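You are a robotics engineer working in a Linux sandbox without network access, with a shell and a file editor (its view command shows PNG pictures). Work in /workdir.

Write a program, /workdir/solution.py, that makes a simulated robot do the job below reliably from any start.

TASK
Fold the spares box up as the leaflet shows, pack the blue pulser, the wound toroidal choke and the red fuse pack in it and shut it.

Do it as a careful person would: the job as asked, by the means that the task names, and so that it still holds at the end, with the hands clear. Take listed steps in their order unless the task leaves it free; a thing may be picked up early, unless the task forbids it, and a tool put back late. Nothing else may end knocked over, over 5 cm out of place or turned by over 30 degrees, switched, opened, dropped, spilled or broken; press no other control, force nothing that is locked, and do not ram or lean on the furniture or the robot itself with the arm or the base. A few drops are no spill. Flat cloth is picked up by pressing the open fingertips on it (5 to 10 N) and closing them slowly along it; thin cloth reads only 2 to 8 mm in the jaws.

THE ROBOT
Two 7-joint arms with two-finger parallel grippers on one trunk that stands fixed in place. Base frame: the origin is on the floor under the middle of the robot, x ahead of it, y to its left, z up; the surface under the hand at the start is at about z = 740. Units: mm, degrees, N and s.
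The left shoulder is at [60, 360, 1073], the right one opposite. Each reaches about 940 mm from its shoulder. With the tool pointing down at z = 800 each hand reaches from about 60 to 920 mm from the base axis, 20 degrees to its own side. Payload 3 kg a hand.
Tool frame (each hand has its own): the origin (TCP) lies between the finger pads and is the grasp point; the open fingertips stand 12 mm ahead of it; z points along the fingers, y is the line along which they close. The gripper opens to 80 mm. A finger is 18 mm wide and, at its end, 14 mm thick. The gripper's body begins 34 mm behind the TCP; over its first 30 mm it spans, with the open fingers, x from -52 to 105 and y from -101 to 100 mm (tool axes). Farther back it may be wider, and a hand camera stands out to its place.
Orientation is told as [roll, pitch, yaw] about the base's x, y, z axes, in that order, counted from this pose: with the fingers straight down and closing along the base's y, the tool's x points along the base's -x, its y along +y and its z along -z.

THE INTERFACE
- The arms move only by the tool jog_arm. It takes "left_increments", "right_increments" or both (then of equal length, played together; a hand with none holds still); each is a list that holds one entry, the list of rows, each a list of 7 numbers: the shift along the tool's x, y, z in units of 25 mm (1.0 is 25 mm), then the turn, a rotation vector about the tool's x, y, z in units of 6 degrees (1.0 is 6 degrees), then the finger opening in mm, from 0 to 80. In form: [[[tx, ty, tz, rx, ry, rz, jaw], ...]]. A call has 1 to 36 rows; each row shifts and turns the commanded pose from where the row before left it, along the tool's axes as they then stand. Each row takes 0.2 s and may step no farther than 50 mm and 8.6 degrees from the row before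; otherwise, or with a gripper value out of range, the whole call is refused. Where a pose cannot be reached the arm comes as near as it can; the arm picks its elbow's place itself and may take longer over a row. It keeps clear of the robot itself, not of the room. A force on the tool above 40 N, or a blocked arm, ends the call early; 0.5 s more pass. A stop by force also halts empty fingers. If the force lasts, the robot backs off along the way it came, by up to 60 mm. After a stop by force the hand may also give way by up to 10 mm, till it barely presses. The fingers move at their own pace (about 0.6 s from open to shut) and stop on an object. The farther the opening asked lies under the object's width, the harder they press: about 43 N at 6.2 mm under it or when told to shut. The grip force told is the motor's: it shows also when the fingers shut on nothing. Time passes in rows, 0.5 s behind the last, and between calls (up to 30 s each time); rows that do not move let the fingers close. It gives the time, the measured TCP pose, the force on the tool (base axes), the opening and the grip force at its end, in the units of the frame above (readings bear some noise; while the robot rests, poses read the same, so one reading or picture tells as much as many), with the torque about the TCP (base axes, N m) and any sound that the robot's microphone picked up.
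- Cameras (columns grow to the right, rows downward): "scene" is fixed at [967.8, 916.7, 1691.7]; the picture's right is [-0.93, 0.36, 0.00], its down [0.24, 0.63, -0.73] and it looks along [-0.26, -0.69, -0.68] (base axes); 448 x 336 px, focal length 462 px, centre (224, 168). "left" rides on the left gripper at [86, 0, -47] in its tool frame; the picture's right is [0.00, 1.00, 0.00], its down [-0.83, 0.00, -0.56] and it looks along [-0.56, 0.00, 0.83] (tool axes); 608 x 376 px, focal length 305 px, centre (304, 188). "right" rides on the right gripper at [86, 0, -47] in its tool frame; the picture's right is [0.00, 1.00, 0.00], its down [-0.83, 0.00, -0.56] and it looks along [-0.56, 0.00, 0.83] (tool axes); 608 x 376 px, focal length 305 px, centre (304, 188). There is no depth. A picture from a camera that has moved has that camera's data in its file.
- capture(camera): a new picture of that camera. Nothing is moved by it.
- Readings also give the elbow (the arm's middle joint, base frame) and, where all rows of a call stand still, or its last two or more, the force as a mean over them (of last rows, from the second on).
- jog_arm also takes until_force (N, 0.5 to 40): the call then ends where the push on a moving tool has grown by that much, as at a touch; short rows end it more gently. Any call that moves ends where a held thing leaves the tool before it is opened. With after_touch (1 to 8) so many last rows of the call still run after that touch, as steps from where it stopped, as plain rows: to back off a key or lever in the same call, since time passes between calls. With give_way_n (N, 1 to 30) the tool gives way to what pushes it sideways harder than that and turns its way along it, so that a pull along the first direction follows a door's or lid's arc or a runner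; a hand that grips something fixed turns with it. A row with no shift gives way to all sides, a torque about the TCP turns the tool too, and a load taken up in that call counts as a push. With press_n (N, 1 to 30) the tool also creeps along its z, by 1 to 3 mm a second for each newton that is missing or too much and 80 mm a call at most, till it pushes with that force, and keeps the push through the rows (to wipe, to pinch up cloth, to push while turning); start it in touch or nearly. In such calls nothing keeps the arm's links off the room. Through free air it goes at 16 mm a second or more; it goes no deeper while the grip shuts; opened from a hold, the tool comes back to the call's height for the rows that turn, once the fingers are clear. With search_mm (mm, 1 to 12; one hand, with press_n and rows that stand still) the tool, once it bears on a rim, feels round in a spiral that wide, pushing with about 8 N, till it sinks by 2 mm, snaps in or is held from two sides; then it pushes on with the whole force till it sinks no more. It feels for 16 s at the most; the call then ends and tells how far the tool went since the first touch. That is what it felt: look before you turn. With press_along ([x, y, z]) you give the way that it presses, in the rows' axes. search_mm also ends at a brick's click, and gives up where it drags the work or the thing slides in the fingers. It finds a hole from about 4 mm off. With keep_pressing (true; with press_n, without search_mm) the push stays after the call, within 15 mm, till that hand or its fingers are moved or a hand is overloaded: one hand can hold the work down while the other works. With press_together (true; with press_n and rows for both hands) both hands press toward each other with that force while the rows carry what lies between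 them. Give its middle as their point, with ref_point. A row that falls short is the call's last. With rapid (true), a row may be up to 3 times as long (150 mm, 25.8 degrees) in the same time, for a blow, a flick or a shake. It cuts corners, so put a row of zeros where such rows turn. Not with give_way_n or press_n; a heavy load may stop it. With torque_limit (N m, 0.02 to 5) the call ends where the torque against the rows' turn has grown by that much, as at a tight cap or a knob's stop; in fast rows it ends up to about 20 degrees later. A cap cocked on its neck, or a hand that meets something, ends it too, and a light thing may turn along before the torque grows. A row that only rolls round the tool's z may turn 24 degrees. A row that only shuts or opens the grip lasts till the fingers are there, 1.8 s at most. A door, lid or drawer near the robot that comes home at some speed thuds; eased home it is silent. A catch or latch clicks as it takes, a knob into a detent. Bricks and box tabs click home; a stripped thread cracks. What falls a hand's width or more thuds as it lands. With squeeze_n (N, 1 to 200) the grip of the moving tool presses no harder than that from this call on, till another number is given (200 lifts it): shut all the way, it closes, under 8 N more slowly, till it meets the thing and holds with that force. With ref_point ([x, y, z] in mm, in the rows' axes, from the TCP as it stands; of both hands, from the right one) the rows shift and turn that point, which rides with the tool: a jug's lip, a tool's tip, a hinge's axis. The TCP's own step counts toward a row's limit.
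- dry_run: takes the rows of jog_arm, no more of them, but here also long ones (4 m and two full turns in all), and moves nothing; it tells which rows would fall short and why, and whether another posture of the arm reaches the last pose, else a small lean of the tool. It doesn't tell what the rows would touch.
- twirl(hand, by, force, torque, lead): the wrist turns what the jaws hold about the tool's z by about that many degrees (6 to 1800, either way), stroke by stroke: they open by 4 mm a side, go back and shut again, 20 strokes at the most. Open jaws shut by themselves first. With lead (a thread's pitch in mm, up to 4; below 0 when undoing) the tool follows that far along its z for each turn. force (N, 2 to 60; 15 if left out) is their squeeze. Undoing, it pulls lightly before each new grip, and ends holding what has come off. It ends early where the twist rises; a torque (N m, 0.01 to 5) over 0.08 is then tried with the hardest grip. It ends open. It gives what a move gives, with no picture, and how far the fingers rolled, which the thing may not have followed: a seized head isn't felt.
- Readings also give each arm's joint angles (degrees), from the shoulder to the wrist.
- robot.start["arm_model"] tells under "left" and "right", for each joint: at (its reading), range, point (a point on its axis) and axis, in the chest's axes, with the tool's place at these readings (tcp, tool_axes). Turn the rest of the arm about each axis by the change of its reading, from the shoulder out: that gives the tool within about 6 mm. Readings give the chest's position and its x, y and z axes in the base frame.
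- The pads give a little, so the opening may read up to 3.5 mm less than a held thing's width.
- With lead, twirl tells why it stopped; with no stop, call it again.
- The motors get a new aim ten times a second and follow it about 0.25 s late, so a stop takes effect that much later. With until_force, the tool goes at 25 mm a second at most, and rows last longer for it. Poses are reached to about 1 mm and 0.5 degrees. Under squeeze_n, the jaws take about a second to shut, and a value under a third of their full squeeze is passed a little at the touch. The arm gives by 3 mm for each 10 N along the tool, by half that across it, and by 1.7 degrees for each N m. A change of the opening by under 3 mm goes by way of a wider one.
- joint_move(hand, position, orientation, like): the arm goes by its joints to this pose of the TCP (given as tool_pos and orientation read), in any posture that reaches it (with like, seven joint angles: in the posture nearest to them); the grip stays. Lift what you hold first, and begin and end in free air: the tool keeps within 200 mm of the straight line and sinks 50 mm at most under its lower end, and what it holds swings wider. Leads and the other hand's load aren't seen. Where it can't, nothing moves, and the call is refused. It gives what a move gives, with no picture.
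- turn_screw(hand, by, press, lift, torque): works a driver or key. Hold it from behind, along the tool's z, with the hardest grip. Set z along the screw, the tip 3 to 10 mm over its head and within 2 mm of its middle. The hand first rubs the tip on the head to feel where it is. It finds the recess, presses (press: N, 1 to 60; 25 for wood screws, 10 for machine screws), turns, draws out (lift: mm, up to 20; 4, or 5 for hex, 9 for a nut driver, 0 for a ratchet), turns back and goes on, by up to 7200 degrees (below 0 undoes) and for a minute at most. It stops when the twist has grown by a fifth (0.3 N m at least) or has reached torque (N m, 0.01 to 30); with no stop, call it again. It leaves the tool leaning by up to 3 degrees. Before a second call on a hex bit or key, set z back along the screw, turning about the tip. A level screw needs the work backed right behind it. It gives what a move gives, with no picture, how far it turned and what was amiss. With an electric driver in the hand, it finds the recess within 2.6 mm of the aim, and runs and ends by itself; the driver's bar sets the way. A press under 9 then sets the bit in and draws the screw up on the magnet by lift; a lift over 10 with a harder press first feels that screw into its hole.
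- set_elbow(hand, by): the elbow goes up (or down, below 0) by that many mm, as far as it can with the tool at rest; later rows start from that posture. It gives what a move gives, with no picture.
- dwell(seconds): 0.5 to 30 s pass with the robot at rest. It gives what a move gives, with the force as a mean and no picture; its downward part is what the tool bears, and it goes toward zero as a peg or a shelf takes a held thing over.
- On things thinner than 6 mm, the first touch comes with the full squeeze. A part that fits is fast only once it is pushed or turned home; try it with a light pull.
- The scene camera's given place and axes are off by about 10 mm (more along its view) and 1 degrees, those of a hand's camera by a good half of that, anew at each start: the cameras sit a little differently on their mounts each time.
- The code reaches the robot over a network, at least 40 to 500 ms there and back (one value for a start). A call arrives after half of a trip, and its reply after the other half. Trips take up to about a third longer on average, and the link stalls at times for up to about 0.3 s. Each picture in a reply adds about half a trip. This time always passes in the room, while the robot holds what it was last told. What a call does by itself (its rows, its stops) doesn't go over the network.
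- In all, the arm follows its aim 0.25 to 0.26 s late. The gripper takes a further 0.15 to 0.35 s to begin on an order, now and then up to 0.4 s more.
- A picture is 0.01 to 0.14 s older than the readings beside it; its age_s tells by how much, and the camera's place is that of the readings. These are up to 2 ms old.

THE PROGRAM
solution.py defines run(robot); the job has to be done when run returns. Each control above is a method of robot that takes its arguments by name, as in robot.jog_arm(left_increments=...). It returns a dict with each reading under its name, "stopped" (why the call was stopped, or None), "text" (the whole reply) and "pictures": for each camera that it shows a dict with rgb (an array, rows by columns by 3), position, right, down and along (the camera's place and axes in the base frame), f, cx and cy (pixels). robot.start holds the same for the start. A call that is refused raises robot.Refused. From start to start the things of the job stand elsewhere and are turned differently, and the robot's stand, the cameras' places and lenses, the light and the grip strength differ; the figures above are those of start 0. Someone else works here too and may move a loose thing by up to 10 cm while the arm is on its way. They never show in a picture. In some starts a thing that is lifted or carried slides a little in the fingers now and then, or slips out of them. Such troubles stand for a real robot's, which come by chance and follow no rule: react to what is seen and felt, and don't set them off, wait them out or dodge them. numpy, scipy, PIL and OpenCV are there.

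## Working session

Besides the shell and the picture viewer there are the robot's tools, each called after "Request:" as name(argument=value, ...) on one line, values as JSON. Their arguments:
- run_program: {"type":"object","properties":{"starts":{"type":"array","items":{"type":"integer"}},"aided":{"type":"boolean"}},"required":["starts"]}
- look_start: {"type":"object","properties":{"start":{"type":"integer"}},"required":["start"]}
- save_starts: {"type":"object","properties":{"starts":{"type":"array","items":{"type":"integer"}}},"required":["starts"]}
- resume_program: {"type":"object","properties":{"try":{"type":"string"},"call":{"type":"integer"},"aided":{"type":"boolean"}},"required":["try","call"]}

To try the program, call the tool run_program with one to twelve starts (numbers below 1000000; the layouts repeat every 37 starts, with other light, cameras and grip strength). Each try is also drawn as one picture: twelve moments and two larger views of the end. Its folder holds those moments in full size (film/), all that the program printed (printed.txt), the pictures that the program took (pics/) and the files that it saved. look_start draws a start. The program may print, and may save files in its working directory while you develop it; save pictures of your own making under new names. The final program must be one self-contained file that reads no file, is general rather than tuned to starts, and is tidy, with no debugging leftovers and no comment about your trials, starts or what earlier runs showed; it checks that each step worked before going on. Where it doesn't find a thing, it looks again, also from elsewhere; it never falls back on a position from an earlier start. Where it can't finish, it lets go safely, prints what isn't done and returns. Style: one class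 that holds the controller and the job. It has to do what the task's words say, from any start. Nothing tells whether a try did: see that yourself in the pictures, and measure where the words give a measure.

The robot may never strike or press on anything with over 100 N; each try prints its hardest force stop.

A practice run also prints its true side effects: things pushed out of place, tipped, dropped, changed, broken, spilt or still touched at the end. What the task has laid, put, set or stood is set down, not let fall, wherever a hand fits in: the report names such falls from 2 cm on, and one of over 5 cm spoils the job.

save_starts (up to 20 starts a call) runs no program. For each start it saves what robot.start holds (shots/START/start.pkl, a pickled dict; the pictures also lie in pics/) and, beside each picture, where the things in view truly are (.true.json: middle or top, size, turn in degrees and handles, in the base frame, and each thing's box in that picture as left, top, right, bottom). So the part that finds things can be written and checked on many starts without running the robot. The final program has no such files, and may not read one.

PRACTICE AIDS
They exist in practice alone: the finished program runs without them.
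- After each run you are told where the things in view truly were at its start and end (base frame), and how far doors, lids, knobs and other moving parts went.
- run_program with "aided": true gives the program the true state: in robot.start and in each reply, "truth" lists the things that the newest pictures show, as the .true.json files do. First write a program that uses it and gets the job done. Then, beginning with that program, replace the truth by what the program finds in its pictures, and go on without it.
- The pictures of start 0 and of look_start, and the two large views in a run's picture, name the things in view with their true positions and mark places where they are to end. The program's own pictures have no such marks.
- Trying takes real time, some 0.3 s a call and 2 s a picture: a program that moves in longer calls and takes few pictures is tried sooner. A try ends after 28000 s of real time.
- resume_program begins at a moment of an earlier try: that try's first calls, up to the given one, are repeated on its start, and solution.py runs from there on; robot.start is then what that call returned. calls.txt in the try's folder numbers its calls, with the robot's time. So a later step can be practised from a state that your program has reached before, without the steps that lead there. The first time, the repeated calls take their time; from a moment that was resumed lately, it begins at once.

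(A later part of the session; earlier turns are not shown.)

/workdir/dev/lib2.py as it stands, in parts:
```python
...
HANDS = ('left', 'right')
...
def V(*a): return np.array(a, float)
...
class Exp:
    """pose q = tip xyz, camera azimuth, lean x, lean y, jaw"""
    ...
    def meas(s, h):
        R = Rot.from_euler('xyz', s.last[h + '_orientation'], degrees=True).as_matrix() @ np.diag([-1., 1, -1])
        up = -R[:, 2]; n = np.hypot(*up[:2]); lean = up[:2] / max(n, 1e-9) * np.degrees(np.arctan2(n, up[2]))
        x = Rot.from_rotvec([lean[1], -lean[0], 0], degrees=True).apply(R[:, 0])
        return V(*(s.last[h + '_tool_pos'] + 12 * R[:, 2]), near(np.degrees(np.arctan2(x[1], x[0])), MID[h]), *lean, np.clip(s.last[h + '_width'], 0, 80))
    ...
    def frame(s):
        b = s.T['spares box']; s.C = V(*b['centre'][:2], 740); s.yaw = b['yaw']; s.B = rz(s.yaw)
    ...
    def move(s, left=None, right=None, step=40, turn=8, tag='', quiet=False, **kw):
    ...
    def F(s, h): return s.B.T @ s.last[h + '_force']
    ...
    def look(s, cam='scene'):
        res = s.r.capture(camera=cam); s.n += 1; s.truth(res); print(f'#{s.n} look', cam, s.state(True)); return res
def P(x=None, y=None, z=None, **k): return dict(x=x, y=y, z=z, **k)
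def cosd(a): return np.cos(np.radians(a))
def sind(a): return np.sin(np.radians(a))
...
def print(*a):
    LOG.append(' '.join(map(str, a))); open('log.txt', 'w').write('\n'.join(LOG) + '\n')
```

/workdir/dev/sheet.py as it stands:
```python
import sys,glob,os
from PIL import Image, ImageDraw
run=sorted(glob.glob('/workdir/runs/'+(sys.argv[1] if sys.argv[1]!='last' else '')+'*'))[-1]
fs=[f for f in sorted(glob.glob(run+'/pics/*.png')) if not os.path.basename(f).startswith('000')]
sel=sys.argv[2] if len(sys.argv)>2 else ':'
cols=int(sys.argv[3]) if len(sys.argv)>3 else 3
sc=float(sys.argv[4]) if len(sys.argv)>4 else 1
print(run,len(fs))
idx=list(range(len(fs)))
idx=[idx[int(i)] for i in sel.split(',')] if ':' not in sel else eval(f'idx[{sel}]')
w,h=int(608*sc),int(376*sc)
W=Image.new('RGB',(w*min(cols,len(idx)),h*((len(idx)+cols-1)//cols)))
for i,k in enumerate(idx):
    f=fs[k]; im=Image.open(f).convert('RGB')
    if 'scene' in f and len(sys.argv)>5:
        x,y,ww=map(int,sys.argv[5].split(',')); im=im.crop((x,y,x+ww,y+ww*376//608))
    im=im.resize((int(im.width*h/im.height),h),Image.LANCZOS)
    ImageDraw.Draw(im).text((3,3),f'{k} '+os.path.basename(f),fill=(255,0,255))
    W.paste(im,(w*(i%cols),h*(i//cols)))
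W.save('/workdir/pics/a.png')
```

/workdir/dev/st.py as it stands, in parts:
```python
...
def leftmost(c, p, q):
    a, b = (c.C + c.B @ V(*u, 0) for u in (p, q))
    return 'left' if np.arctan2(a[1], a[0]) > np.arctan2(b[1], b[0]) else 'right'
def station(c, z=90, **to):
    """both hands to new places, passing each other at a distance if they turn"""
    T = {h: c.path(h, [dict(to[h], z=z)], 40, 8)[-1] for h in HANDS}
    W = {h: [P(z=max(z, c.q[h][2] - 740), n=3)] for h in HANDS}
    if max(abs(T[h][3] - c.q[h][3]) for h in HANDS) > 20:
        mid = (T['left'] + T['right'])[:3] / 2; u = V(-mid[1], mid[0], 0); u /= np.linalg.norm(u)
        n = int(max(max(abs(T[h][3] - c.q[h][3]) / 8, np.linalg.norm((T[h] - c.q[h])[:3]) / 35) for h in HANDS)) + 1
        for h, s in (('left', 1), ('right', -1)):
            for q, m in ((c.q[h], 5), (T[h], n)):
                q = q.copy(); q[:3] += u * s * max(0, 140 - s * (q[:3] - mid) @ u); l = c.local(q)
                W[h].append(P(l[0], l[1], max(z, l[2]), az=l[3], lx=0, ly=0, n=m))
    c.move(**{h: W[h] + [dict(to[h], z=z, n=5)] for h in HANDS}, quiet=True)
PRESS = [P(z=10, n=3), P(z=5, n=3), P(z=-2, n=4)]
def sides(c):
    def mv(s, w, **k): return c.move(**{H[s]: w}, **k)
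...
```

```bash
cd /workdir && dev/L; python3 dev/sheet.py last : 2 1
```

```text
#1 t96 R[130.3 -109.9 26.1] F[0 0 0] w44 | box=[0 0 2]-89t0 LS=74 RS=86 RF=-6 LB=-11 RB=-12 WT=1 IW=1
[-2. -4.3 14.1]
#2 t97 R[124.6 -111.5 27.7] F[1 1 -1] w44 | RF=0
[-2.3 -3.2 12.5]
#3 t98 R[118.8 -112.5 25.6] F[0 -1 1] w44 | RS=90 RF=7
[-1.9 -3.9 13.6]
#4 t99 R[110.6 -113.6 26.8] F[0 0 0] w44 | RS=93 RF=14
[-2.1 -3.3 13.]
#5 look right box=[0 0 2]-89t0 LS=74 RS=93 RF=14 LB=-11 RB=-12 WT=1 IW=1
#6 t100 R[103.4 -113.5 26.6] F[3 0 2] w44 | RS=98 RF=22 FW=-1 WT=0
[-1.8 -2.6 13.5]
#7 t101 R[96.3 -112.4 27.1] F[4 -2 3] w44 | box=[-2 1 3]-90t1 RS=106 RF=23 FW=-6 WT=2 IW=2 BW=1
[-1.3 -0.4 12.4]
#8 look right box=[-2 1 3]-90t1 LS=74 RS=106 RF=23 LB=-11 RB=-12 FW=-6 WT=2 IW=2 BW=1
#9 t102 R[89.7 -110.7 27.4] F[5 -7 4] w44 | box=[-4 2 5]-90t2 LS=75 RS=113 RF=24 LB=-10 FW=-9 WT=3 IW=4 BW=2
[-2.1 2.3 12.3]
#10 t103 R[85.1 -108.5 27.] F[6 -12 3] w44 | box=[-6 4 5]-91t3 LS=76 RS=116 LB=-9 FW=-11 WT=4 BW=3
[-2.3 6.4 11.9]
#11 t104 R[78.8 -102.4 27.5] F[4 -13 6] w44 | box=[-11 9 5]-92t2 RS=111 RF=28 LB=-8 FW=-10 BW=2
[-2.2 5.1 12.]
#12 t105 R[75.1 -97.8 27.9] F[4 -12 5] w44 | box=[-13 12 5]-93t2 RS=108 RF=32 IW=3
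[-2.2 6.8 9.7]
#13 t106 R[71.5 -88.5 28.3] F[1 -2 -1] w44 | box=[-16 16 3]-93t1 RS=95 RF=53 FW=-4 WT=1 IW=1 BW=1
[-2.5 6. 12.2]
/workdir/runs/022_start4 2
```

```bash
cd /workdir && cat >> dev/st.py <<'E'
def front(c):
    h = leftmost(c, (0, -100), (0, 150)); s = 1 if h == 'right' else -1
    mv = lambda ws, **k: c.move(**{h: ws}, **k)
    c.frame()
    station(c, 70, **{h: P(0, -194, az=-90, lx=0, ly=0, j=12), OTHER[h]: P(-s * 30, 118, az=90, lx=0, ly=12, j=60)})
    c.move(**{OTHER[h]: PRESS, h: [P(z=8, n=3), P(z=3, n=3), P(z=0, n=4)]})
    mv([P(y=-185.5, n=5), P(n=2)])
    mv([P(y=-185, z=12), P(y=-182.5, z=27), P(y=-178, z=38)])
    mv([P(y=-196, z=25, n=3)])
    mv([P(z=3, n=3), P(y=-185, n=2)])
    mv([P(y=-181, z=17), P(y=-170, z=38, n=2), P(y=-153, z=55, n=2)])
    mv([P(y=-121, z=66, n=3)])
    mv([P(y=-90, z=74, n=3)])
    mv([P(y=-60, z=72, n=3)])
    mv([P(y=-48, z=58, n=3), P(n=4)])
    c.look(OTHER[h])
    mv([P(y=-70, z=76, n=2), P(y=-135, z=76, n=3)])
    mv([P(y=-170, z=76, n=2), P(az=90 - 90 * s, ly=-20, j=44)])
    def tr(y, z, ly, j, n=2): return P(0, y, z, ly=ly, j=j, pad=(0, -1), n=n, slowjaw=True)
    mv([tr(-140, 60, -20, 44, 4)])
    mv([tr(-110, 58, -20, 44, 3)])
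    mv([tr(-92, 46, -20, 44)])
    mv([tr(-84, 36, -20, 44)])
    c.look(OTHER[h])
    mv([tr(-82, 30, -10, 42)])
    mv([tr(-81, 24, 0, 36)])
    mv([tr(-81, 18, 0, 26, 3)])
    mv([tr(-81, 16, 0, 16, 3)])
    mv([tr(-81, 16, 0, 8, 3)])
    c.look(OTHER[h])
    mv([tr(-81, 12, 0, 8, 3)])
    mv([P(j=20, n=4)])
    mv([P(z=70, n=3)])
    c.look(OTHER[h])
E
cat > dev/e13.py <<'E'
def run(robot):
    c = Exp(robot); front(c)
E
cat dev/lib2.py dev/st.py dev/e13.py > solution.py
```

```text
(no output)
```

Request:
resume_program(try="021_start4", call=53, aided=true)

```text
start 4: the program ran to its end; ended at 211 s after 29 calls; force stops 1, the hardest at 40 N; side effects: kitbox back is still touched; picture: runs/023_start4/film.png
truly, at the start (base frame, mm): spares box middle [505.0, -14.0, 741.0], turned -90.0 degrees; blue pulser middle [556.0, -195.0, 750.0], turned -71.0 degrees; spares box inside top [507.0, -14.0, 743.0], turned -90.0 degrees; wound toroidal choke middle [652.0, -195.0, 750.0], turned 15.0 degrees; red fuse pack middle [365.0, -227.0, 750.0], turned -136.0 degrees; leaflet middle [515.0, -393.0, 873.0], turned 176.0 degrees; spares box left side middle [506.0, 92.0, 741.0], turned to 0.0 degrees (shut 90.0, open 0.0); spares box front wall middle [402.0, -13.0, 741.0], turned to -0.0 degrees (shut 90.0, open 0.0); spares box left front ear middle [401.0, 92.0, 741.0], turned to -0.0 degrees (shut 90.0, open 0.0); spares box wall top middle [375.0, -13.0, 741.0], turned to -0.0 degrees (shut 90.0, open 0.0); spares box back wall middle [609.0, -15.0, 741.0], turned to -0.0 degrees (shut 90.0, open 0.0); spares box left back ear middle [609.0, 91.0, 741.0], turned to 0.0 degrees (shut 90.0, open 0.0); spares box inner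 wall middle [348.0, -13.0, 741.0], turned to 0.0 degrees (shut 90.0, open 0.0); spares box right side middle [505.0, -120.0, 741.0], turned to 0.0 degrees (shut 90.0, open 0.0); spares box right front ear middle [400.0, -119.0, 741.0], turned to -0.0 degrees (shut 90.0, open 0.0); spares box right back ear middle [607.0, -120.0, 741.0], turned to 0.0 degrees (shut 90.0, open 0.0)
truly, at the end (base frame, mm): spares box middle [548.0, -14.0, 742.0], turned -93.0 degrees; blue pulser middle [556.0, -195.0, 750.0], turned -71.0 degrees; spares box inside top [550.0, -14.0, 743.0], turned -93.0 degrees; wound toroidal choke middle [652.0, -195.0, 750.0], turned 15.0 degrees; red fuse pack middle [365.0, -227.0, 750.0], turned -136.0 degrees; spares box back wall middle [651.0, -19.0, 741.0], turned to 0.0 degrees (shut 90.0, open 0.0); spares box right back ear middle [621.0, -76.0, 769.0], turned to 89.5 degrees (shut 90.0, open 0.0); spares box front wall middle [445.0, -8.0, 742.0], turned to -0.5 degrees (shut 90.0, open 0.0); spares box left front ear middle [478.0, 46.0, 769.0], turned to 95.2 degrees (shut 90.0, open 0.0); spares box right front ear middle [473.0, -66.0, 769.0], turned to 96.6 degrees (shut 90.0, open 0.0); spares box wall top middle [418.0, -7.0, 742.0], turned to 13.9 degrees (shut 90.0, open 0.0); spares box lid middle [749.0, -24.0, 742.0], turned to 0.2 degrees (shut 90.0, open 0.0); spares box inner wall middle [391.0, -5.0, 749.0], turned to -0.2 degrees (shut 90.0, open 0.0); spares box left back ear middle [627.0, 40.0, 769.0], turned to 89.8 degrees (shut 90.0, open 0.0); spares box right lid wing middle [747.0, -120.0, 742.0], turned to 0.2 degrees (shut 90.0, open 0.0); spares box left side middle [553.0, 71.0, 766.0], turned to 83.0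 degrees (shut 90.0, open 0.0)
truly, parts that move: spares box left side turns from 90 (shut) to 0 (open) degrees: 0 at the start, 0 to 90.8 on the way, 83 at the end; spares box front wall turns from 90 (shut) to 0 (open) degrees: -0 at the start, -0.9 to 9 on the way, -0.5 at the end; spares box left front ear turns from 90 (shut) to 0 (open) degrees: -0 at the start, -0 to 95.4 on the way, 95.2 at the end; spares box wall top turns from 90 (shut) to 0 (open) degrees: -0 at the start, -0 to 40.1 on the way, 13.9 at the end; spares box back wall turns from 90 (shut) to 0 (open) degrees: -0 at the start, -0.1 to 0.2 on the way, 0 at the end; spares box left back ear turns from 90 (shut) to 0 (open) degrees: 0 at the start, -11.4 to 155 on the way, 89.8 at the end; spares box inner wall turns from 90 (shut) to 0 (open) degrees: 0 at the start, -0.2 to 14.3 on the way, -0.2 at the end; spares box right side turns from 90 (shut) to 0 (open) degrees: 0 at the start, 0 to 91.4 on the way, 82.3 at the end
```

```bash
cd /workdir && dev/L; python3 dev/sheet.py last : 2 1
```

```text
#2 t171 L[-1.3 -194. 0.6] F[2 -2 5] w12 R[25.7 117. 5.] F[1 -3 9] w60 | box=[0 0 2]-92t0 LS=83 RS=82 LF=95 RF=97 LB=90 RB=90 WT=1 IW=1
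#3 t173 L[-2.4 -188.8 0.4] F[0 0 0] w12 | box=[0 1 2]-92t0 // stopped in row 5 (left hand): th
#4 t175 L[0.6 -187.1 0.5] F[0 -4 3] w12 | box=[0 2 2]-93t0
#5 t176 L[0.7 -178.5 37.7] F[0 -1 0] w12 | 
#6 t178 L[1.2 -197.1 25.4] F[0 0 -1] w12 | box=[1 2 2]-93t0
#7 t180 L[0.8 -186.7 2.8] F[1 -3 0] w12 | box=[0 2 2]-93t0
#8 t182 L[0.5 -155.4 55.7] F[0 -3 1] w12 | box=[1 5 2]-93t0 FW=9 WT=40 IW=14
#9 t183 L[1.9 -120.9 68.2] F[0 -1 0] w12 | FW=0 WT=14 IW=0
#10 t185 L[2.4 -89.7 74.] F[0 0 0] w12 | 
#11 t186 L[-0.7 -58.8 73.1] F[-1 -1 -1] w12 | box=[2 4 2]-93t0
#12 t189 L[-0. -48.2 58.4] F[0 0 0] w12 | 
#13 look right box=[2 4 2]-93t0 LS=83 RS=82 LF=95 RF=97 LB=90 RB=90 WT=14
#14 t191 L[1.5 -133.8 77.3] F[0 0 1] w12 | 
#15 t194 L[0.7 -169.7 77.5] F[0 0 0] w44 | 
#16 t196 L[1. -120. 68.7] F[-1 0 -1] w44 | 
#17 t197 L[1. -90.9 67.1] F[0 0 0] w44 | 
#18 t198 L[0.7 -72. 53.8] F[0 0 0] w44 | 
#19 t199 L[0.8 -63.8 43.6] F[0 0 0] w44 | 
#20 look right box=[2 4 2]-93t0 LS=83 RS=82 LF=95 RF=97 LB=90 RB=90 WT=14
#21 t201 L[1.4 -61.2 34.1] F[-1 0 0] w42 | 
#22 t202 L[1. -62.8 24.3] F[0 0 0] w36 | 
#23 t204 L[1.5 -69. 19.2] F[0 0 0] w26 | 
#24 t205 L[1.6 -73.2 17.3] F[0 0 0] w16 | 
#25 t206 L[1.7 -77.3 18.2] F[1 0 0] w8 | 
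#26 look right box=[2 4 2]-93t0 LS=83 RS=82 LF=95 RF=97 LB=90 RB=90 WT=14
#27 t208 L[0.8 -78. 13.4] F[0 0 1] w8 | 
#28 t210 L[0.3 -77.3 13.6] F[-1 1 0] w20 | 
#29 t211 L[-0.2 -79.4 53.] F[0 0 -1] w20 | // left hand out of reach, approached as far as the arm can: row 3 (row 3: the arm would meet the other arm; short by 19.0 mm and 0.0 degrees)
/workdir/runs/023_start4 3
```

```bash
cd /workdir && head -3 runs/023_start4/calls.txt; tail -2 runs/023_start4/calls.txt; cat > dev/e14.py <<'E'
def run(robot):
    c = Exp(robot)
    h = 'right'; s = 1
    mv = lambda ws, **k: c.move(**{h: ws}, **k)
    station(c, 70, **{h: P(0, -194, az=-90, lx=0, ly=0, j=12), OTHER[h]: P(-s * 45, 118, az=90, lx=0, ly=12, j=40)})
    r = robot.set_elbow(hand='left', by=-100); print(c.last['left_elbow'], r['left_elbow'], r['left_joint angles'])
    c.move(**{OTHER[h]: PRESS + [P(z=-4, n=2)], h: [P(z=8, n=3), P(z=3, n=3), P(z=0.5, n=4)]})
    mv([P(y=-184.5, n=5), P(n=2)])
    mv([P(y=-183.5, z=12), P(y=-180, z=27), P(y=-174, z=42)])
    mv([P(y=-165, z=57)])
    mv([P(y=-155, z=69)])
    mv([P(y=-145, z=77)])
    mv([P(y=-170, z=60, n=2), P(y=-196, z=30, n=2)])
    mv([P(z=3, n=3), P(y=-180, n=2)])
    mv([P(y=-168, z=20, n=2)])
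    mv([P(y=-152, z=36, n=2)])
    mv([P(y=-135, z=44, n=2)])
    mv([P(y=-120, z=44, n=2)])
    mv([P(y=-105, z=42, n=2)])
    mv([P(y=-90, z=40, n=2), P(n=10)])
    c.look(OTHER[h])
    mv([P(y=-150, z=44, n=4)])
E
cat dev/lib2.py dev/st.py dev/e14.py > solution.py
```

```text
1 5.7 s jog_arm
2 8.4 s jog_arm
3 10.9 s jog_arm
81 209.8 s jog_arm
82 211.2 s jog_arm
```

Request:
resume_program(try="021_start4", call=53, aided=true)

```text
start 4: the program ran to its end; ended at 189 s after 18 calls; force stops 0; side effects: kitbox back is still touched; picture: runs/024_start4/film.png
truly, at the start (base frame, mm): spares box middle [505.0, -14.0, 741.0], turned -90.0 degrees; blue pulser middle [556.0, -195.0, 750.0], turned -71.0 degrees; spares box inside top [507.0, -14.0, 743.0], turned -90.0 degrees; wound toroidal choke middle [652.0, -195.0, 750.0], turned 15.0 degrees; red fuse pack middle [365.0, -227.0, 750.0], turned -136.0 degrees; leaflet middle [515.0, -393.0, 873.0], turned 176.0 degrees; spares box left side middle [506.0, 92.0, 741.0], turned to 0.0 degrees (shut 90.0, open 0.0); spares box front wall middle [402.0, -13.0, 741.0], turned to -0.0 degrees (shut 90.0, open 0.0); spares box left front ear middle [401.0, 92.0, 741.0], turned to -0.0 degrees (shut 90.0, open 0.0); spares box wall top middle [375.0, -13.0, 741.0], turned to -0.0 degrees (shut 90.0, open 0.0); spares box back wall middle [609.0, -15.0, 741.0], turned to -0.0 degrees (shut 90.0, open 0.0); spares box left back ear middle [609.0, 91.0, 741.0], turned to 0.0 degrees (shut 90.0, open 0.0); spares box inner wall middle [348.0, -13.0, 741.0], turned to 0.0 degrees (shut 90.0, open 0.0); spares box right side middle [505.0, -120.0, 741.0], turned to 0.0 degrees (shut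 90.0, open 0.0); spares box right front ear middle [400.0, -119.0, 741.0], turned to -0.0 degrees (shut 90.0, open 0.0); spares box right back ear middle [607.0, -120.0, 741.0], turned to 0.0 degrees (shut 90.0, open 0.0)
truly, at the end (base frame, mm): spares box middle [546.0, -13.0, 742.0], turned -92.0 degrees; blue pulser middle [556.0, -195.0, 750.0], turned -71.0 degrees; wound toroidal choke middle [652.0, -195.0, 750.0], turned 15.0 degrees; red fuse pack middle [365.0, -227.0, 750.0], turned -136.0 degrees; spares box left back ear middle [624.0, 42.0, 769.0], turned to 89.8 degrees (shut 90.0, open 0.0); spares box back wall middle [650.0, -17.0, 741.0], turned to 0.0 degrees (shut 90.0, open 0.0); spares box inner wall middle [389.0, -6.0, 742.0], turned to -0.3 degrees (shut 90.0, open 0.0); spares box wall top middle [416.0, -7.0, 742.0], turned to -0.4 degrees (shut 90.0, open 0.0); spares box front wall middle [443.0, -8.0, 742.0], turned to -0.1 degrees (shut 90.0, open 0.0); spares box lid middle [747.0, -20.0, 742.0], turned to 0.8 degrees (shut 90.0, open 0.0); spares box left lid wing middle [754.0, 75.0, 742.0], turned to 0.2 degrees (shut 90.0, open 0.0); spares box left front ear middle [476.0, 46.0, 769.0], turned to 95.2 degrees (shut 90.0, open 0.0); spares box right front ear middle [472.0, -66.0, 770.0], turned to 96.6 degrees (shut 90.0, open 0.0); spares box right back ear middle [620.0, -73.0, 769.0], turned to 89.5 degrees (shut 90.0, open 0.0); spares box left side middle [550.0, 72.0, 766.0], turned to 83.0 degrees (shut 90.0, open 0.0); spares box right lid wing middle [747.0, -116.0, 742.0], turned to 0.2 degrees (shut 90.0, open 0.0)
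truly, parts that move: spares box left side turns from 90 (shut) to 0 (open) degrees: 0 at the start, 0 to 83 on the way, 83 at the end; spares box front wall turns from 90 (shut) to 0 (open) degrees: -0 at the start, -0.1 to 11.1 on the way, -0.1 at the end; spares box left front ear turns from 90 (shut) to 0 (open) degrees: -0 at the start, -0 to 95.3 on the way, 95.2 at the end; spares box wall top turns from 90 (shut) to 0 (open) degrees: -0 at the start, -0.4 to 9.6 on the way, -0.4 at the end; spares box back wall turns from 90 (shut) to 0 (open) degrees: -0 at the start, -0.1 to 1.7 on the way, 0 at the end; spares box left back ear turns from 90 (shut) to 0 (open) degrees: 0 at the start, 0 to 89.8 on the way, 89.8 at the end; spares box inner wall turns from 90 (shut) to 0 (open) degrees: 0 at the start, -0.3 to 8.7 on the way, -0.3 at the end; spares box right side turns from 90 (shut) to 0 (open) degrees: 0 at the start, 0 to 0 on the way, 0 at the end
```

```bash
cd /workdir && dev/L; python3 dev/sheet.py last : 2 1
```

```text
[317.8, 226.5, 1219.0] [381.5, 365.3, 1123.7] [-14.6, 75.0, 67.6, 76.5, -59.7, 80.0, -128.6]
#2 t169 L[-44.4 118.4 4.8] F[-2 -6 16] w40 R[-2.6 -195.3 3.5] F[0 0 0] w12 | box=[0 0 2]-92t0 LS=83 LF=95 RF=97 LB=90 RB=90 WT=1 IW=1
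#3 t171 R[-1.1 -187.2 3.] F[1 -3 0] w12 | box=[0 1 2]-92t0 WT=0 IW=0
#4 t172 R[-1.5 -177.5 45.4] F[1 -3 1] w12 | box=[0 2 4]-92t2 FW=11 WT=10 IW=9 BW=2 LID=1
#5 t173 R[-0.8 -166.5 61.] F[0 0 0] w12 | box=[0 2 2]-92t0 FW=0 WT=0 IW=0 BW=0
#6 t174 R[0.5 -157.1 72.3] F[0 1 -1] w12 | 
#7 t175 R[-1.3 -148.2 79.9] F[0 0 0] w12 | 
#8 t177 R[-2.1 -199.5 32.8] F[0 0 0] w12 | 
#9 t179 R[-2.4 -182.5 5.5] F[-1 -1 0] w12 | 
#10 t180 R[-1.1 -169.6 23.5] F[0 0 1] w12 | 
#11 t181 R[-1.8 -152.9 38.4] F[1 1 1] w12 | 
#12 t182 R[-3.1 -135.5 46.6] F[-1 0 0] w12 | 
#13 t183 R[-2.6 -121.6 47.] F[0 0 0] w12 | 
#14 t184 R[-3. -107.9 45.] F[-1 0 1] w12 | 
#15 t188 R[-3.4 -93.1 43.3] F[0 0 0] w12 | box=[1 2 2]-92t0
#16 look left box=[1 2 2]-92t0 LS=83 LF=95 RF=97 LB=90 RB=90 LID=1
#17 t189 R[-2.4 -152.1 47.5] F[0 0 0] w12 | 
/workdir/runs/024_start4 1
```

```bash
cd /workdir && python3 - <<'E'
s=open('dev/st.py').read()
s=s.replace("PRESS = [","def trim(c, k=.7):\n    for h in HANDS: c.q[h][:6] += k * (c.meas(h) - c.q[h])[:6]\nPRESS = [")
s=s.replace("for h in HANDS}, quiet=True)\n","for h in HANDS}, quiet=True)\n    trim(c); c.move(**{h: [dict(to[h], z=z)] for h in HANDS}, quiet=True)\n")
open('dev/st.py','w').write(s)
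E
cat > dev/e14.py <<'E'
def run(robot):
    c = Exp(robot)
    h = 'right'; s = 1
    mv = lambda ws, **k: c.move(**{h: ws}, **k)
    station(c, 70, **{h: P(0, -194, az=-90, lx=0, ly=0, j=12), OTHER[h]: P(-s * 45, 118, az=90, lx=0, ly=12, j=40)})
    r = robot.set_elbow(hand='left', by=-60)
    c.move(**{OTHER[h]: PRESS + [P(z=-4, n=2)], h: [P(z=8, n=3), P(z=3, n=3), P(z=0.5, n=4)]})
    def arc(y0, r, a, d, dz=0): return P(0, y0 - 9 - (r - d) * cosd(a), .5 + max(0, (r - d) * sind(a) - dz))
    mv([dict(arc(-127.2, 52.8, 0, 5), n=5), P(n=2)])
    mv([arc(-127.2, 52.8, a, 5) for a in (10, 20, 30, 40)])
    mv([arc(-127.2, 52.8, a, 5) for a in (50, 58)])
    mv([P(y=-196, z=25, n=3)])
    mv([P(z=4, n=3), P(z=1, n=3), P(y=-186, n=2)])
    mv([arc(-127.2, 52.8, a, 4, 9) for a in (15, 25, 35, 45, 55)])
    mv([P(y=-152, z=16, n=3)])
    mv([P(y=-142, z=3, n=3)])
    mv([P(y=-139, z=.5, n=3), P(y=-133, n=3), P(n=2)])
    for aa in ((10, 20), (30, 40), (50,)): mv([arc(-79.1, 49.6, a, 4) for a in aa])
    mv([P(y=-105, z=36, n=2)])
    mv([P(y=-90, z=36, n=2), P(n=10)])
    c.look(OTHER[h])
    mv([P(y=-150, z=44, n=4)])
E
cat dev/lib2.py dev/st.py dev/e14.py > solution.py
```

```text
(no output)
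```

Request:
resume_program(try="021_start4", call=53, aided=true)

```text
start 4: the program ran to its end; ended at 194 s after 20 calls; force stops 0; side effects: kitbox back is still touched; picture: runs/025_start4/film.png
truly, at the start (base frame, mm): spares box middle [505.0, -14.0, 741.0], turned -90.0 degrees; blue pulser middle [556.0, -195.0, 750.0], turned -71.0 degrees; spares box inside top [507.0, -14.0, 743.0], turned -90.0 degrees; wound toroidal choke middle [652.0, -195.0, 750.0], turned 15.0 degrees; red fuse pack middle [365.0, -227.0, 750.0], turned -136.0 degrees; leaflet middle [515.0, -393.0, 873.0], turned 176.0 degrees; spares box left side middle [506.0, 92.0, 741.0], turned to 0.0 degrees (shut 90.0, open 0.0); spares box front wall middle [402.0, -13.0, 741.0], turned to -0.0 degrees (shut 90.0, open 0.0); spares box left front ear middle [401.0, 92.0, 741.0], turned to -0.0 degrees (shut 90.0, open 0.0); spares box wall top middle [375.0, -13.0, 741.0], turned to -0.0 degrees (shut 90.0, open 0.0); spares box back wall middle [609.0, -15.0, 741.0], turned to -0.0 degrees (shut 90.0, open 0.0); spares box left back ear middle [609.0, 91.0, 741.0], turned to 0.0 degrees (shut 90.0, open 0.0); spares box inner wall middle [348.0, -13.0, 741.0], turned to 0.0 degrees (shut 90.0, open 0.0); spares box right side middle [505.0, -120.0, 741.0], turned to 0.0 degrees (shut 90.0, open 0.0); spares box right front ear middle [400.0, -119.0, 741.0], turned to -0.0 degrees (shut 90.0, open 0.0); spares box right back ear middle [607.0, -120.0, 741.0], turned to 0.0 degrees (shut 90.0, open 0.0)
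truly, at the end (base frame, mm): spares box middle [547.0, -14.0, 742.0], turned -92.0 degrees; blue pulser middle [556.0, -195.0, 750.0], turned -71.0 degrees; wound toroidal choke middle [652.0, -195.0, 750.0], turned 15.0 degrees; red fuse pack middle [365.0, -227.0, 750.0], turned -136.0 degrees; spares box left back ear middle [624.0, 41.0, 769.0], turned to 89.8 degrees (shut 90.0, open 0.0); spares box back wall middle [650.0, -17.0, 741.0], turned to -0.1 degrees (shut 90.0, open 0.0); spares box inner wall middle [389.0, -8.0, 742.0], turned to -0.0 degrees (shut 90.0, open 0.0); spares box wall top middle [416.0, -9.0, 742.0], turned to 0.1 degrees (shut 90.0, open 0.0); spares box front wall middle [443.0, -10.0, 742.0], turned to -0.0 degrees (shut 90.0, open 0.0); spares box lid middle [748.0, -21.0, 742.0], turned to 0.5 degrees (shut 90.0, open 0.0); spares box left lid wing middle [754.0, 74.0, 742.0], turned to 0.2 degrees (shut 90.0, open 0.0); spares box left front ear middle [476.0, 45.0, 769.0], turned to 95.3 degrees (shut 90.0, open 0.0); spares box right front ear middle [472.0, -67.0, 769.0], turned to 96.7 degrees (shut 90.0, open 0.0); spares box right back ear middle [620.0, -74.0, 769.0], turned to 89.5 degrees (shut 90.0, open 0.0); spares box left side middle [550.0, 71.0, 765.0], turned to 83.0 degrees (shut 90.0, open 0.0); spares box right lid wing middle [747.0, -116.0, 742.0], turned to 0.2 degrees (shut 90.0, open 0.0)
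truly, parts that move: spares box left side turns from 90 (shut) to 0 (open) degrees: 0 at the start, 0 to 83 on the way, 83 at the end; spares box front wall turns from 90 (shut) to 0 (open) degrees: -0 at the start, -0.1 to 0.4 on the way, -0 at the end; spares box left front ear turns from 90 (shut) to 0 (open) degrees: -0 at the start, -0 to 95.3 on the way, 95.3 at the end; spares box wall top turns from 90 (shut) to 0 (open) degrees: -0 at the start, -0 to 1.3 on the way, 0.1 at the end; spares box back wall turns from 90 (shut) to 0 (open) degrees: -0 at the start, -0.1 to -0 on the way, -0.1 at the end; spares box left back ear turns from 90 (shut) to 0 (open) degrees: 0 at the start, 0 to 89.8 on the way, 89.8 at the end; spares box inner wall turns from 90 (shut) to 0 (open) degrees: 0 at the start, 0 to 1.2 on the way, -0 at the end; spares box right side turns from 90 (shut) to 0 (open) degrees: 0 at the start, 0 to 0 on the way, 0 at the end
```

```bash
cd /workdir && dev/L; python3 dev/sheet.py last : 2 1
```

```text
#3 t170 L[-44. 118.7 4.7] F[-2 -7 19] w40 R[-1. -194.7 2.9] F[0 0 0] w12 | box=[1 1 2]-92t0 LS=83 LF=95 RF=97 LB=90 RB=90 WT=1 IW=1
#4 t172 R[-1.3 -186.5 2.3] F[0 -3 0] w12 | box=[1 2 2]-92t0
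#5 t173 R[-0.2 -174.9 32.7] F[0 0 0] w12 | box=[2 2 2]-92t0
#6 t174 R[-0.8 -164. 43.] F[1 0 0] w12 | 
#7 t176 R[-1.7 -198.8 27.] F[-1 0 0] w12 | 
#8 t178 R[-1.1 -188.7 3.1] F[0 0 0] w12 | 
#9 t180 R[-1. -166.4 34.6] F[0 0 0] w12 | 
#10 t181 R[0.4 -152.9 18.] F[0 0 0] w12 | 
#11 t182 R[-1.4 -142.8 5.2] F[-1 0 0] w12 | 
#12 t185 R[-0.3 -133.5 3.1] F[0 -2 2] w12 | WT=0 IW=0
#13 t186 R[-1.5 -132.9 18.7] F[-1 0 1] w12 | 
#14 t187 R[-2.1 -126.1 32.9] F[0 -1 0] w12 | 
#15 t188 R[-1.3 -119.1 38.2] F[-1 1 -1] w12 | 
#16 t189 R[-0.6 -106.8 38.3] F[0 1 0] w12 | 
#17 t192 R[-0.1 -91.4 38.9] F[0 0 0] w12 | box=[2 3 2]-92t0
#18 look left box=[2 3 2]-92t0 LS=83 LF=95 RF=97 LB=90 RB=90
#19 t194 R[-0.5 -150.7 46.5] F[-1 1 0] w12 | 
/workdir/runs/025_start4 1
```

```bash
cd /workdir && python3 - <<'E'
s=open('dev/st.py').read()
s=s.replace("PRESS = [","""def ground(c, h):
    for i in range(4):
        z = c.meas(h)[2] - 740; f = c.F(h)[2]
        if z < .6 and f < 6: break
        c.q[h][2] += z if z >= .6 else (3 - f) / 3
        c.move(**{h: [P(z=.5, n=max(1, int(z + .5)))]}, tag='ground')
PRESS = [""")
s=s.replace("k=.7","k=.4")
open('dev/st.py','w').write(s)
s=open('dev/e14.py').read()
s=s.replace("    def arc","    ground(c, h)\n    def arc")
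open('dev/e14.py','w').write(s)
E
cat dev/lib2.py dev/st.py dev/e14.py > solution.py
```

```text
(no output)
```

Request:
resume_program(try="021_start4", call=53, aided=true)

```text
start 4: the program ran to its end; ended at 199 s after 23 calls; force stops 2, the hardest at 40 N; side effects: kitbox back is still touched; kitbox left back ear is still touched; picture: runs/026_start4/film.png
truly, at the start (base frame, mm): spares box middle [505.0, -14.0, 741.0], turned -90.0 degrees; blue pulser middle [556.0, -195.0, 750.0], turned -71.0 degrees; spares box inside top [507.0, -14.0, 743.0], turned -90.0 degrees; wound toroidal choke middle [652.0, -195.0, 750.0], turned 15.0 degrees; red fuse pack middle [365.0, -227.0, 750.0], turned -136.0 degrees; leaflet middle [515.0, -393.0, 873.0], turned 176.0 degrees; spares box left side middle [506.0, 92.0, 741.0], turned to 0.0 degrees (shut 90.0, open 0.0); spares box front wall middle [402.0, -13.0, 741.0], turned to -0.0 degrees (shut 90.0, open 0.0); spares box left front ear middle [401.0, 92.0, 741.0], turned to -0.0 degrees (shut 90.0, open 0.0); spares box wall top middle [375.0, -13.0, 741.0], turned to -0.0 degrees (shut 90.0, open 0.0); spares box back wall middle [609.0, -15.0, 741.0], turned to -0.0 degrees (shut 90.0, open 0.0); spares box left back ear middle [609.0, 91.0, 741.0], turned to 0.0 degrees (shut 90.0, open 0.0); spares box inner wall middle [348.0, -13.0, 741.0], turned to 0.0 degrees (shut 90.0, open 0.0); spares box right side middle [505.0, -120.0, 741.0], turned to 0.0 degrees (shut 90.0, open 0.0); spares box right front ear middle [400.0, -119.0, 741.0], turned to -0.0 degrees (shut 90.0, open 0.0); spares box right back ear middle [607.0, -120.0, 741.0], turned to 0.0 degrees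 (shut 90.0, open 0.0)
truly, at the end (base frame, mm): spares box middle [589.0, -12.0, 741.0], turned -90.0 degrees; blue pulser middle [556.0, -195.0, 750.0], turned -71.0 degrees; wound toroidal choke middle [652.0, -195.0, 750.0], turned 15.0 degrees; red fuse pack middle [365.0, -227.0, 750.0], turned -136.0 degrees; spares box left back ear middle [645.0, 55.0, 768.0], turned to 137.6 degrees (shut 90.0, open 0.0); spares box back wall middle [693.0, -12.0, 741.0], turned to 0.1 degrees (shut 90.0, open 0.0); spares box inner wall middle [441.0, -11.0, 764.0], turned to 7.1 degrees (shut 90.0, open 0.0); spares box wall top middle [460.0, -11.0, 745.0], turned to 39.4 degrees (shut 90.0, open 0.0); spares box left side middle [590.0, 73.0, 765.0], turned to 81.4 degrees (shut 90.0, open 0.0); spares box right back ear middle [665.0, -70.0, 769.0], turned to 88.9 degrees (shut 90.0, open 0.0); spares box front wall middle [486.0, -11.0, 742.0], turned to 1.0 degrees (shut 90.0, open 0.0); spares box lid middle [791.0, -13.0, 742.0], turned to -0.1 degrees (shut 90.0, open 0.0); spares box left front ear middle [516.0, 45.0, 770.0], turned to 94.8 degrees (shut 90.0, open 0.0); spares box left lid wing middle [794.0, 82.0, 742.0], turned to 0.7 degrees (shut 90.0, open 0.0); spares box right front ear middle [516.0, -67.0, 769.0], turned to 96.1 degrees (shut 90.0, open 0.0); spares box right side middle [589.0, -97.0, 765.0], turned to 82.3 degrees (shut 90.0, open 0.0)
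truly, parts that move: spares box left side turns from 90 (shut) to 0 (open) degrees: 0 at the start, 0 to 83 on the way, 81.4 at the end; spares box front wall turns from 90 (shut) to 0 (open) degrees: -0 at the start, -3.5 to 8.2 on the way, 1 at the end; spares box left front ear turns from 90 (shut) to 0 (open) degrees: -0 at the start, -0 to 95.3 on the way, 94.8 at the end; spares box wall top turns from 90 (shut) to 0 (open) degrees: -0 at the start, -0 to 75.5 on the way, 39.4 at the end; spares box back wall turns from 90 (shut) to 0 (open) degrees: -0 at the start, -0.1 to 0.9 on the way, 0.1 at the end; spares box left back ear turns from 90 (shut) to 0 (open) degrees: 0 at the start, 0 to 137.7 on the way, 137.6 at the end; spares box inner wall turns from 90 (shut) to 0 (open) degrees: 0 at the start, 0 to 19.1 on the way, 7.1 at the end; spares box right side turns from 90 (shut) to 0 (open) degrees: 0 at the start, 0 to 82.3 on the way, 82.3 at the end
```

```bash
cd /workdir && dev/L; python3 dev/sheet.py last : 2 1
```

```text
#3 t170 L[-43.3 118.9 4.7] F[-1 -5 18] w40 R[-1.5 -194.1 3.4] F[0 0 0] w12 | box=[1 1 2]-92t0 LS=83 LF=95 RF=97 LB=90 RB=90 WT=1 IW=1
#4 ground t171 R[-1.6 -195.5 0.3] F[0 0 1] w12 | 
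#5 t173 R[-1.4 -187.5 0.3] F[2 -8 8] w12 | 
#6 t174 R[-0.9 -178.4 29.7] F[1 -9 2] w12 | box=[1 4 2]-92t0 FW=8 WT=11 IW=10
#7 t176 R[-1.6 -166.4 40.3] F[2 -6 2] w12 | box=[1 5 2]-92t0 FW=2 WT=31 IW=18
#8 t177 R[-2.3 -198.4 24.7] F[0 -1 0] w12 | FW=0 WT=12 IW=5
#9 t179 R[-1.2 -193.7 0.7] F[0 0 0] w12 | // stopped in row 8 (right hand): t
#10 t181 R[-1.1 -186. 1.1] F[0 0 0] w12 | 
#11 t183 R[-0.4 -165.9 31.6] F[0 -7 4] w12 | WT=34 IW=18
#12 t184 R[-1.1 -157.5 17.6] F[2 -15 9] w12 | box=[-1 20 1]-92t0 RF=96 RB=89 WT=26 IW=14
#13 t186 R[-0.9 -149.3 6.9] F[1 0 -1] w12 | box=[-1 39 1]-91t0 LB=89 WT=14 IW=6 LW=1 // stopped in row 3 (left hand): th
#14 t188 R[1. -150.2 2.5] F[2 -16 2] w12 | box=[0 38 2]-91t0 FW=-1 WT=8 IW=3
#15 t190 R[0.4 -141.2 1.] F[3 -16 2] w12 | box=[-3 47 3]-90t1 LS=82 LB=138 FW=-4 BW=1
#16 t191 R[0.5 -136.8 16.6] F[3 -13 5] w12 | box=[-3 47 1]-90t0 FW=0 WT=18 IW=9 BW=0
#17 t192 R[-0.1 -127.2 30.5] F[4 -9 5] w12 | WT=31 IW=16
#18 t193 R[-0.5 -120.9 35.9] F[1 -6 2] w12 | WT=38 IW=19
#19 t194 R[0.4 -107.1 36.7] F[0 -4 2] w12 | WT=56
#20 t197 R[0. -91.3 36.8] F[0 -4 2] w12 | box=[-3 46 1]-90t0 WT=75 IW=18
#21 look left box=[-3 46 1]-90t0 LS=82 LF=95 RF=96 LB=138 RB=89 WT=76 IW=18 LW=1
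#22 t199 R[-0.1 -148.3 44.4] F[0 -1 0] w12 | box=[-2 45 1]-90t0 LS=81 FW=1 WT=39 IW=7
/workdir/runs/026_start4 1
```

```bash
cd /workdir && python3 - <<'E'
s=open('dev/st.py').read()
a=s.index("def front(c):")
s=s[:a]+'''def front(c):
    h = 'right'; s = 1
    mv = lambda ws, **k: c.move(**{h: ws}, **k)
    c.frame()
    station(c, 70, **{h: P(0, -194, az=-90, lx=0, ly=0, j=12), OTHER[h]: P(-s * 45, 118, az=90, lx=0, ly=12, j=40)})
    c.r.set_elbow(hand='left', by=-60); c.n += 1
    c.move(**{OTHER[h]: PRESS + [P(z=-3, n=2)], h: [P(z=8, n=3), P(z=3, n=3), P(z=0.5, n=4)]})
    ground(c, h)
    def chain(a, b, g=18, r=46.2, up=0, d=0, n=1):
        A = np.cumsum([a, b, g]); L = V(48.1, 6.6, r)
        return P(0, -79.1 - L @ cosd(A) - 1.5 * sind(A[2]) - 9 + d, max(.5, 1.5 + L @ sind(A) - 1.5 * cosd(A[2]) - up), n=n)
    mv([P(y=-184, n=5), P(n=2)])
    mv([chain(3, 3, 2, d=4.5), chain(6, 7, 6, d=4), chain(9, 12, 10, d=4), chain(8, 22, 15, d=4), chain(6, 32, 18, d=4)])
    mv([P(y=-196, z=25, n=3)])
    mv([P(z=5, n=3), P(z=2.5, n=2), P(y=-184, n=3)])
    mv([chain(a, b, g, up=10, d=3) for a, b, g in ((4, 17, 9), (9, 24, 14), (14, 30, 18), (22, 33, 18), (30, 35, 18))])
    mv([chain(a, b, r=36, d=3) for a, b in ((40, 38), (50, 40), (60, 42))])
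    mv([chain(a, b, r=36, d=3) for a, b in ((70, 44), (80, 46), (90, 48))])
    mv([chain(a, b, r=36, d=3) for a, b in ((90, 60), (90, 72))] + [P(n=8)])
    c.look(OTHER[h])
    mv([chain(a, b, r=36, d=0) for a, b in ((85, 55), (75, 42), (60, 35), (45, 30), (35, 20))])
    mv([P(y=-170, z=70, n=2), P(az=90 - 90 * s, ly=-20, j=44)])
def roll(c):
    h = 'right'; s = 1
    mv = lambda ws, **k: c.move(**{h: ws}, **k)
    c.frame()
    def tr(y, z, ly, j, n=2): return P(0, y, z, ly=ly, j=j, pad=(0, -1), n=n)
    mv([tr(-165, 52, -20, 44, 4)])
    mv([tr(-140, 60, -20, 44, 3)])
    mv([tr(-110, 58, -20, 44, 3)])
    mv([tr(-92, 46, -20, 44)])
    mv([tr(-84, 36, -20, 44)])
    c.look(OTHER[h])
    mv([tr(-82, 30, -10, 42)])
    mv([tr(-81, 24, 0, 36)])
    mv([tr(-81, 18, 0, 26, 3)])
    mv([tr(-81, 16, 0, 16, 3)])
    mv([tr(-81, 16, 0, 8, 3)])
    c.look(OTHER[h])
    mv([tr(-81, 12, 0, 8, 3)])
    mv([P(j=20, n=4)])
    mv([P(z=70, n=3)])
    c.look(OTHER[h])
'''
open('dev/st.py','w').write(s)
E
cat > dev/e13.py <<'E'
def run(robot):
    c = Exp(robot); front(c); roll(c)
E
cat dev/lib2.py dev/st.py dev/e13.py > solution.py
```

```text
(no output)
```

Request:
resume_program(try="021_start4", call=53, aided=true)

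```text
start 4: the program ran to its end; ended at 214 s after 33 calls; force stops 0; side effects: kitbox back is still touched; picture: runs/027_start4/film.png
truly, at the start (base frame, mm): spares box middle [505.0, -14.0, 741.0], turned -90.0 degrees; blue pulser middle [556.0, -195.0, 750.0], turned -71.0 degrees; spares box inside top [507.0, -14.0, 743.0], turned -90.0 degrees; wound toroidal choke middle [652.0, -195.0, 750.0], turned 15.0 degrees; red fuse pack middle [365.0, -227.0, 750.0], turned -136.0 degrees; leaflet middle [515.0, -393.0, 873.0], turned 176.0 degrees; spares box left side middle [506.0, 92.0, 741.0], turned to 0.0 degrees (shut 90.0, open 0.0); spares box front wall middle [402.0, -13.0, 741.0], turned to -0.0 degrees (shut 90.0, open 0.0); spares box left front ear middle [401.0, 92.0, 741.0], turned to -0.0 degrees (shut 90.0, open 0.0); spares box wall top middle [375.0, -13.0, 741.0], turned to -0.0 degrees (shut 90.0, open 0.0); spares box back wall middle [609.0, -15.0, 741.0], turned to -0.0 degrees (shut 90.0, open 0.0); spares box left back ear middle [609.0, 91.0, 741.0], turned to 0.0 degrees (shut 90.0, open 0.0); spares box inner wall middle [348.0, -13.0, 741.0], turned to 0.0 degrees (shut 90.0, open 0.0); spares box right side middle [505.0, -120.0, 741.0], turned to 0.0 degrees (shut 90.0, open 0.0); spares box right front ear middle [400.0, -119.0, 741.0], turned to -0.0 degrees (shut 90.0, open 0.0); spares box right back ear middle [607.0, -120.0, 741.0], turned to 0.0 degrees (shut 90.0, open 0.0)
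truly, at the end (base frame, mm): spares box middle [548.0, -13.0, 742.0], turned -92.0 degrees; blue pulser middle [556.0, -195.0, 750.0], turned -71.0 degrees; spares box inside top [550.0, -13.0, 743.0], turned -92.0 degrees; wound toroidal choke middle [652.0, -195.0, 750.0], turned 15.0 degrees; red fuse pack middle [365.0, -227.0, 750.0], turned -136.0 degrees; spares box left back ear middle [626.0, 42.0, 769.0], turned to 89.7 degrees (shut 90.0, open 0.0); spares box back wall middle [651.0, -16.0, 741.0], turned to 0.0 degrees (shut 90.0, open 0.0); spares box left front ear middle [477.0, 45.0, 769.0], turned to 95.2 degrees (shut 90.0, open 0.0); spares box right front ear middle [474.0, -66.0, 770.0], turned to 96.6 degrees (shut 90.0, open 0.0); spares box front wall middle [445.0, -9.0, 742.0], turned to -0.7 degrees (shut 90.0, open 0.0); spares box wall top middle [418.0, -8.0, 744.0], turned to 42.0 degrees (shut 90.0, open 0.0); spares box inner wall middle [399.0, -7.0, 763.0], turned to 3.6 degrees (shut 90.0, open 0.0); spares box lid middle [749.0, -19.0, 742.0], turned to 0.8 degrees (shut 90.0, open 0.0); spares box left lid wing middle [755.0, 76.0, 742.0], turned to 0.2 degrees (shut 90.0, open 0.0); spares box right back ear middle [622.0, -73.0, 769.0], turned to 89.4 degrees (shut 90.0, open 0.0); spares box left side middle [551.0, 72.0, 766.0], turned to 83.0 degrees (shut 90.0, open 0.0)
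truly, parts that move: spares box left side turns from 90 (shut) to 0 (open) degrees: 0 at the start, 0 to 83 on the way, 83 at the end; spares box front wall turns from 90 (shut) to 0 (open) degrees: -0 at the start, -0.9 to 14.8 on the way, -0.7 at the end; spares box left front ear turns from 90 (shut) to 0 (open) degrees: -0 at the start, -0 to 95.3 on the way, 95.2 at the end; spares box wall top turns from 90 (shut) to 0 (open) degrees: -0 at the start, -0 to 48.5 on the way, 42 at the end; spares box back wall turns from 90 (shut) to 0 (open) degrees: -0 at the start, -0.1 to 1.2 on the way, 0 at the end; spares box left back ear turns from 90 (shut) to 0 (open) degrees: 0 at the start, 0 to 89.8 on the way, 89.7 at the end; spares box inner wall turns from 90 (shut) to 0 (open) degrees: 0 at the start, 0 to 18.4 on the way, 3.6 at the end; spares box right side turns from 90 (shut) to 0 (open) degrees: 0 at the start, 0 to 82.3 on the way, 82.3 at the end
```

```bash
cd /workdir && dev/L; python3 dev/sheet.py last : 2 1
```

```text
#4 t170 L[-43.4 118.9 4.7] F[-2 -6 16] w40 R[-1.9 -194.8 3.2] F[0 0 0] w12 | box=[1 1 2]-92t0 LS=83 LF=95 RF=97 LB=90 RB=90 WT=1 IW=1
#5 ground t171 R[-1.2 -195.7 0.1] F[8 -4 21] w12 | 
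#6 ground t172 R[-0.6 -196.3 5.5] F[1 -1 0] w13 | 
#7 ground t174 R[-2. -195.3 0.5] F[0 0 0] w13 | 
#8 t176 R[-1.6 -187.4 0.2] F[0 -5 3] w13 | box=[1 2 2]-92t0
#9 t178 R[-1.6 -166.8 48.1] F[0 0 1] w13 | box=[2 2 2]-92t0 FW=1
#10 t179 R[-0.4 -197.7 26.4] F[-1 0 0] w13 | 
#11 t181 R[-1.6 -186.4 0.8] F[0 -2 1] w12 | FW=0
#12 t183 R[-3. -139.2 68.3] F[-1 -3 1] w12 | box=[0 5 3]-92t1 FW=15 WT=48 IW=18 BW=1
#13 t184 R[-1.6 -92.2 81.] F[0 0 0] w12 | box=[0 5 2]-92t0 RB=89 FW=-1 WT=42 IW=4 BW=0 LID=1
#14 t186 R[-1.7 -49.3 69.1] F[-1 1 1] w12 | box=[0 4 2]-92t0
#15 t188 R[-2.1 -46. 53.2] F[0 0 0] w12 | RS=82
#16 look left box=[0 4 2]-92t0 LS=83 RS=82 LF=95 RF=97 LB=90 RB=89 FW=-1 WT=42 IW=4 LID=1
#17 t191 R[-0.8 -144.7 68.9] F[-1 0 0] w12 | 
#18 t194 R[-1.2 -171.6 70.6] F[0 0 0] w44 | 
#19 t196 R[-0.5 -144.4 59.8] F[0 0 0] w44 | box=[0 0 2]-92t0
#20 t197 R[-1. -119.8 67.3] F[-1 0 0] w44 | 
#21 t198 R[0.6 -90.6 65.3] F[0 0 0] w44 | box=[1 0 2]-92t0
#22 t199 R[0.6 -72.4 52.5] F[0 0 -1] w44 | 
#23 t200 R[0.2 -64.1 43.7] F[0 -1 1] w44 | 
#24 look left box=[1 0 2]-92t0 LS=83 RS=82 LF=95 RF=97 LB=90 RB=89 FW=-1 WT=42 IW=4 LID=1
#25 t202 R[-1.1 -63.2 33.6] F[0 1 0] w42 | 
#26 t205 R[-1.3 -64.3 24.3] F[-1 0 0] w36 | 
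#27 t206 R[-1.3 -70. 18.] F[1 0 0] w26 | 
#28 t208 R[-2.3 -74.5 17.] F[0 -1 0] w16 | 
#29 t209 R[-0.8 -78.3 15.9] F[0 0 0] w9 | 
#30 look left box=[1 0 2]-92t0 LS=83 RS=82 LF=95 RF=97 LB=90 RB=89 FW=-1 WT=42 IW=4 LID=1
#31 t210 R[-1.2 -78.8 12.7] F[0 -1 1] w9 | 
#32 t212 R[-1. -79. 12.9] F[-1 0 -1] w20 | 
#33 t214 R[-0.4 -78.7 60.5] F[-1 0 0] w20 | // right hand out of reach, approached as far as the arm can: row 3 (row 3: the arm would meet the other arm; short by 10.0 mm and 0.0 degrees)
/workdir/runs/027_start4 3
```

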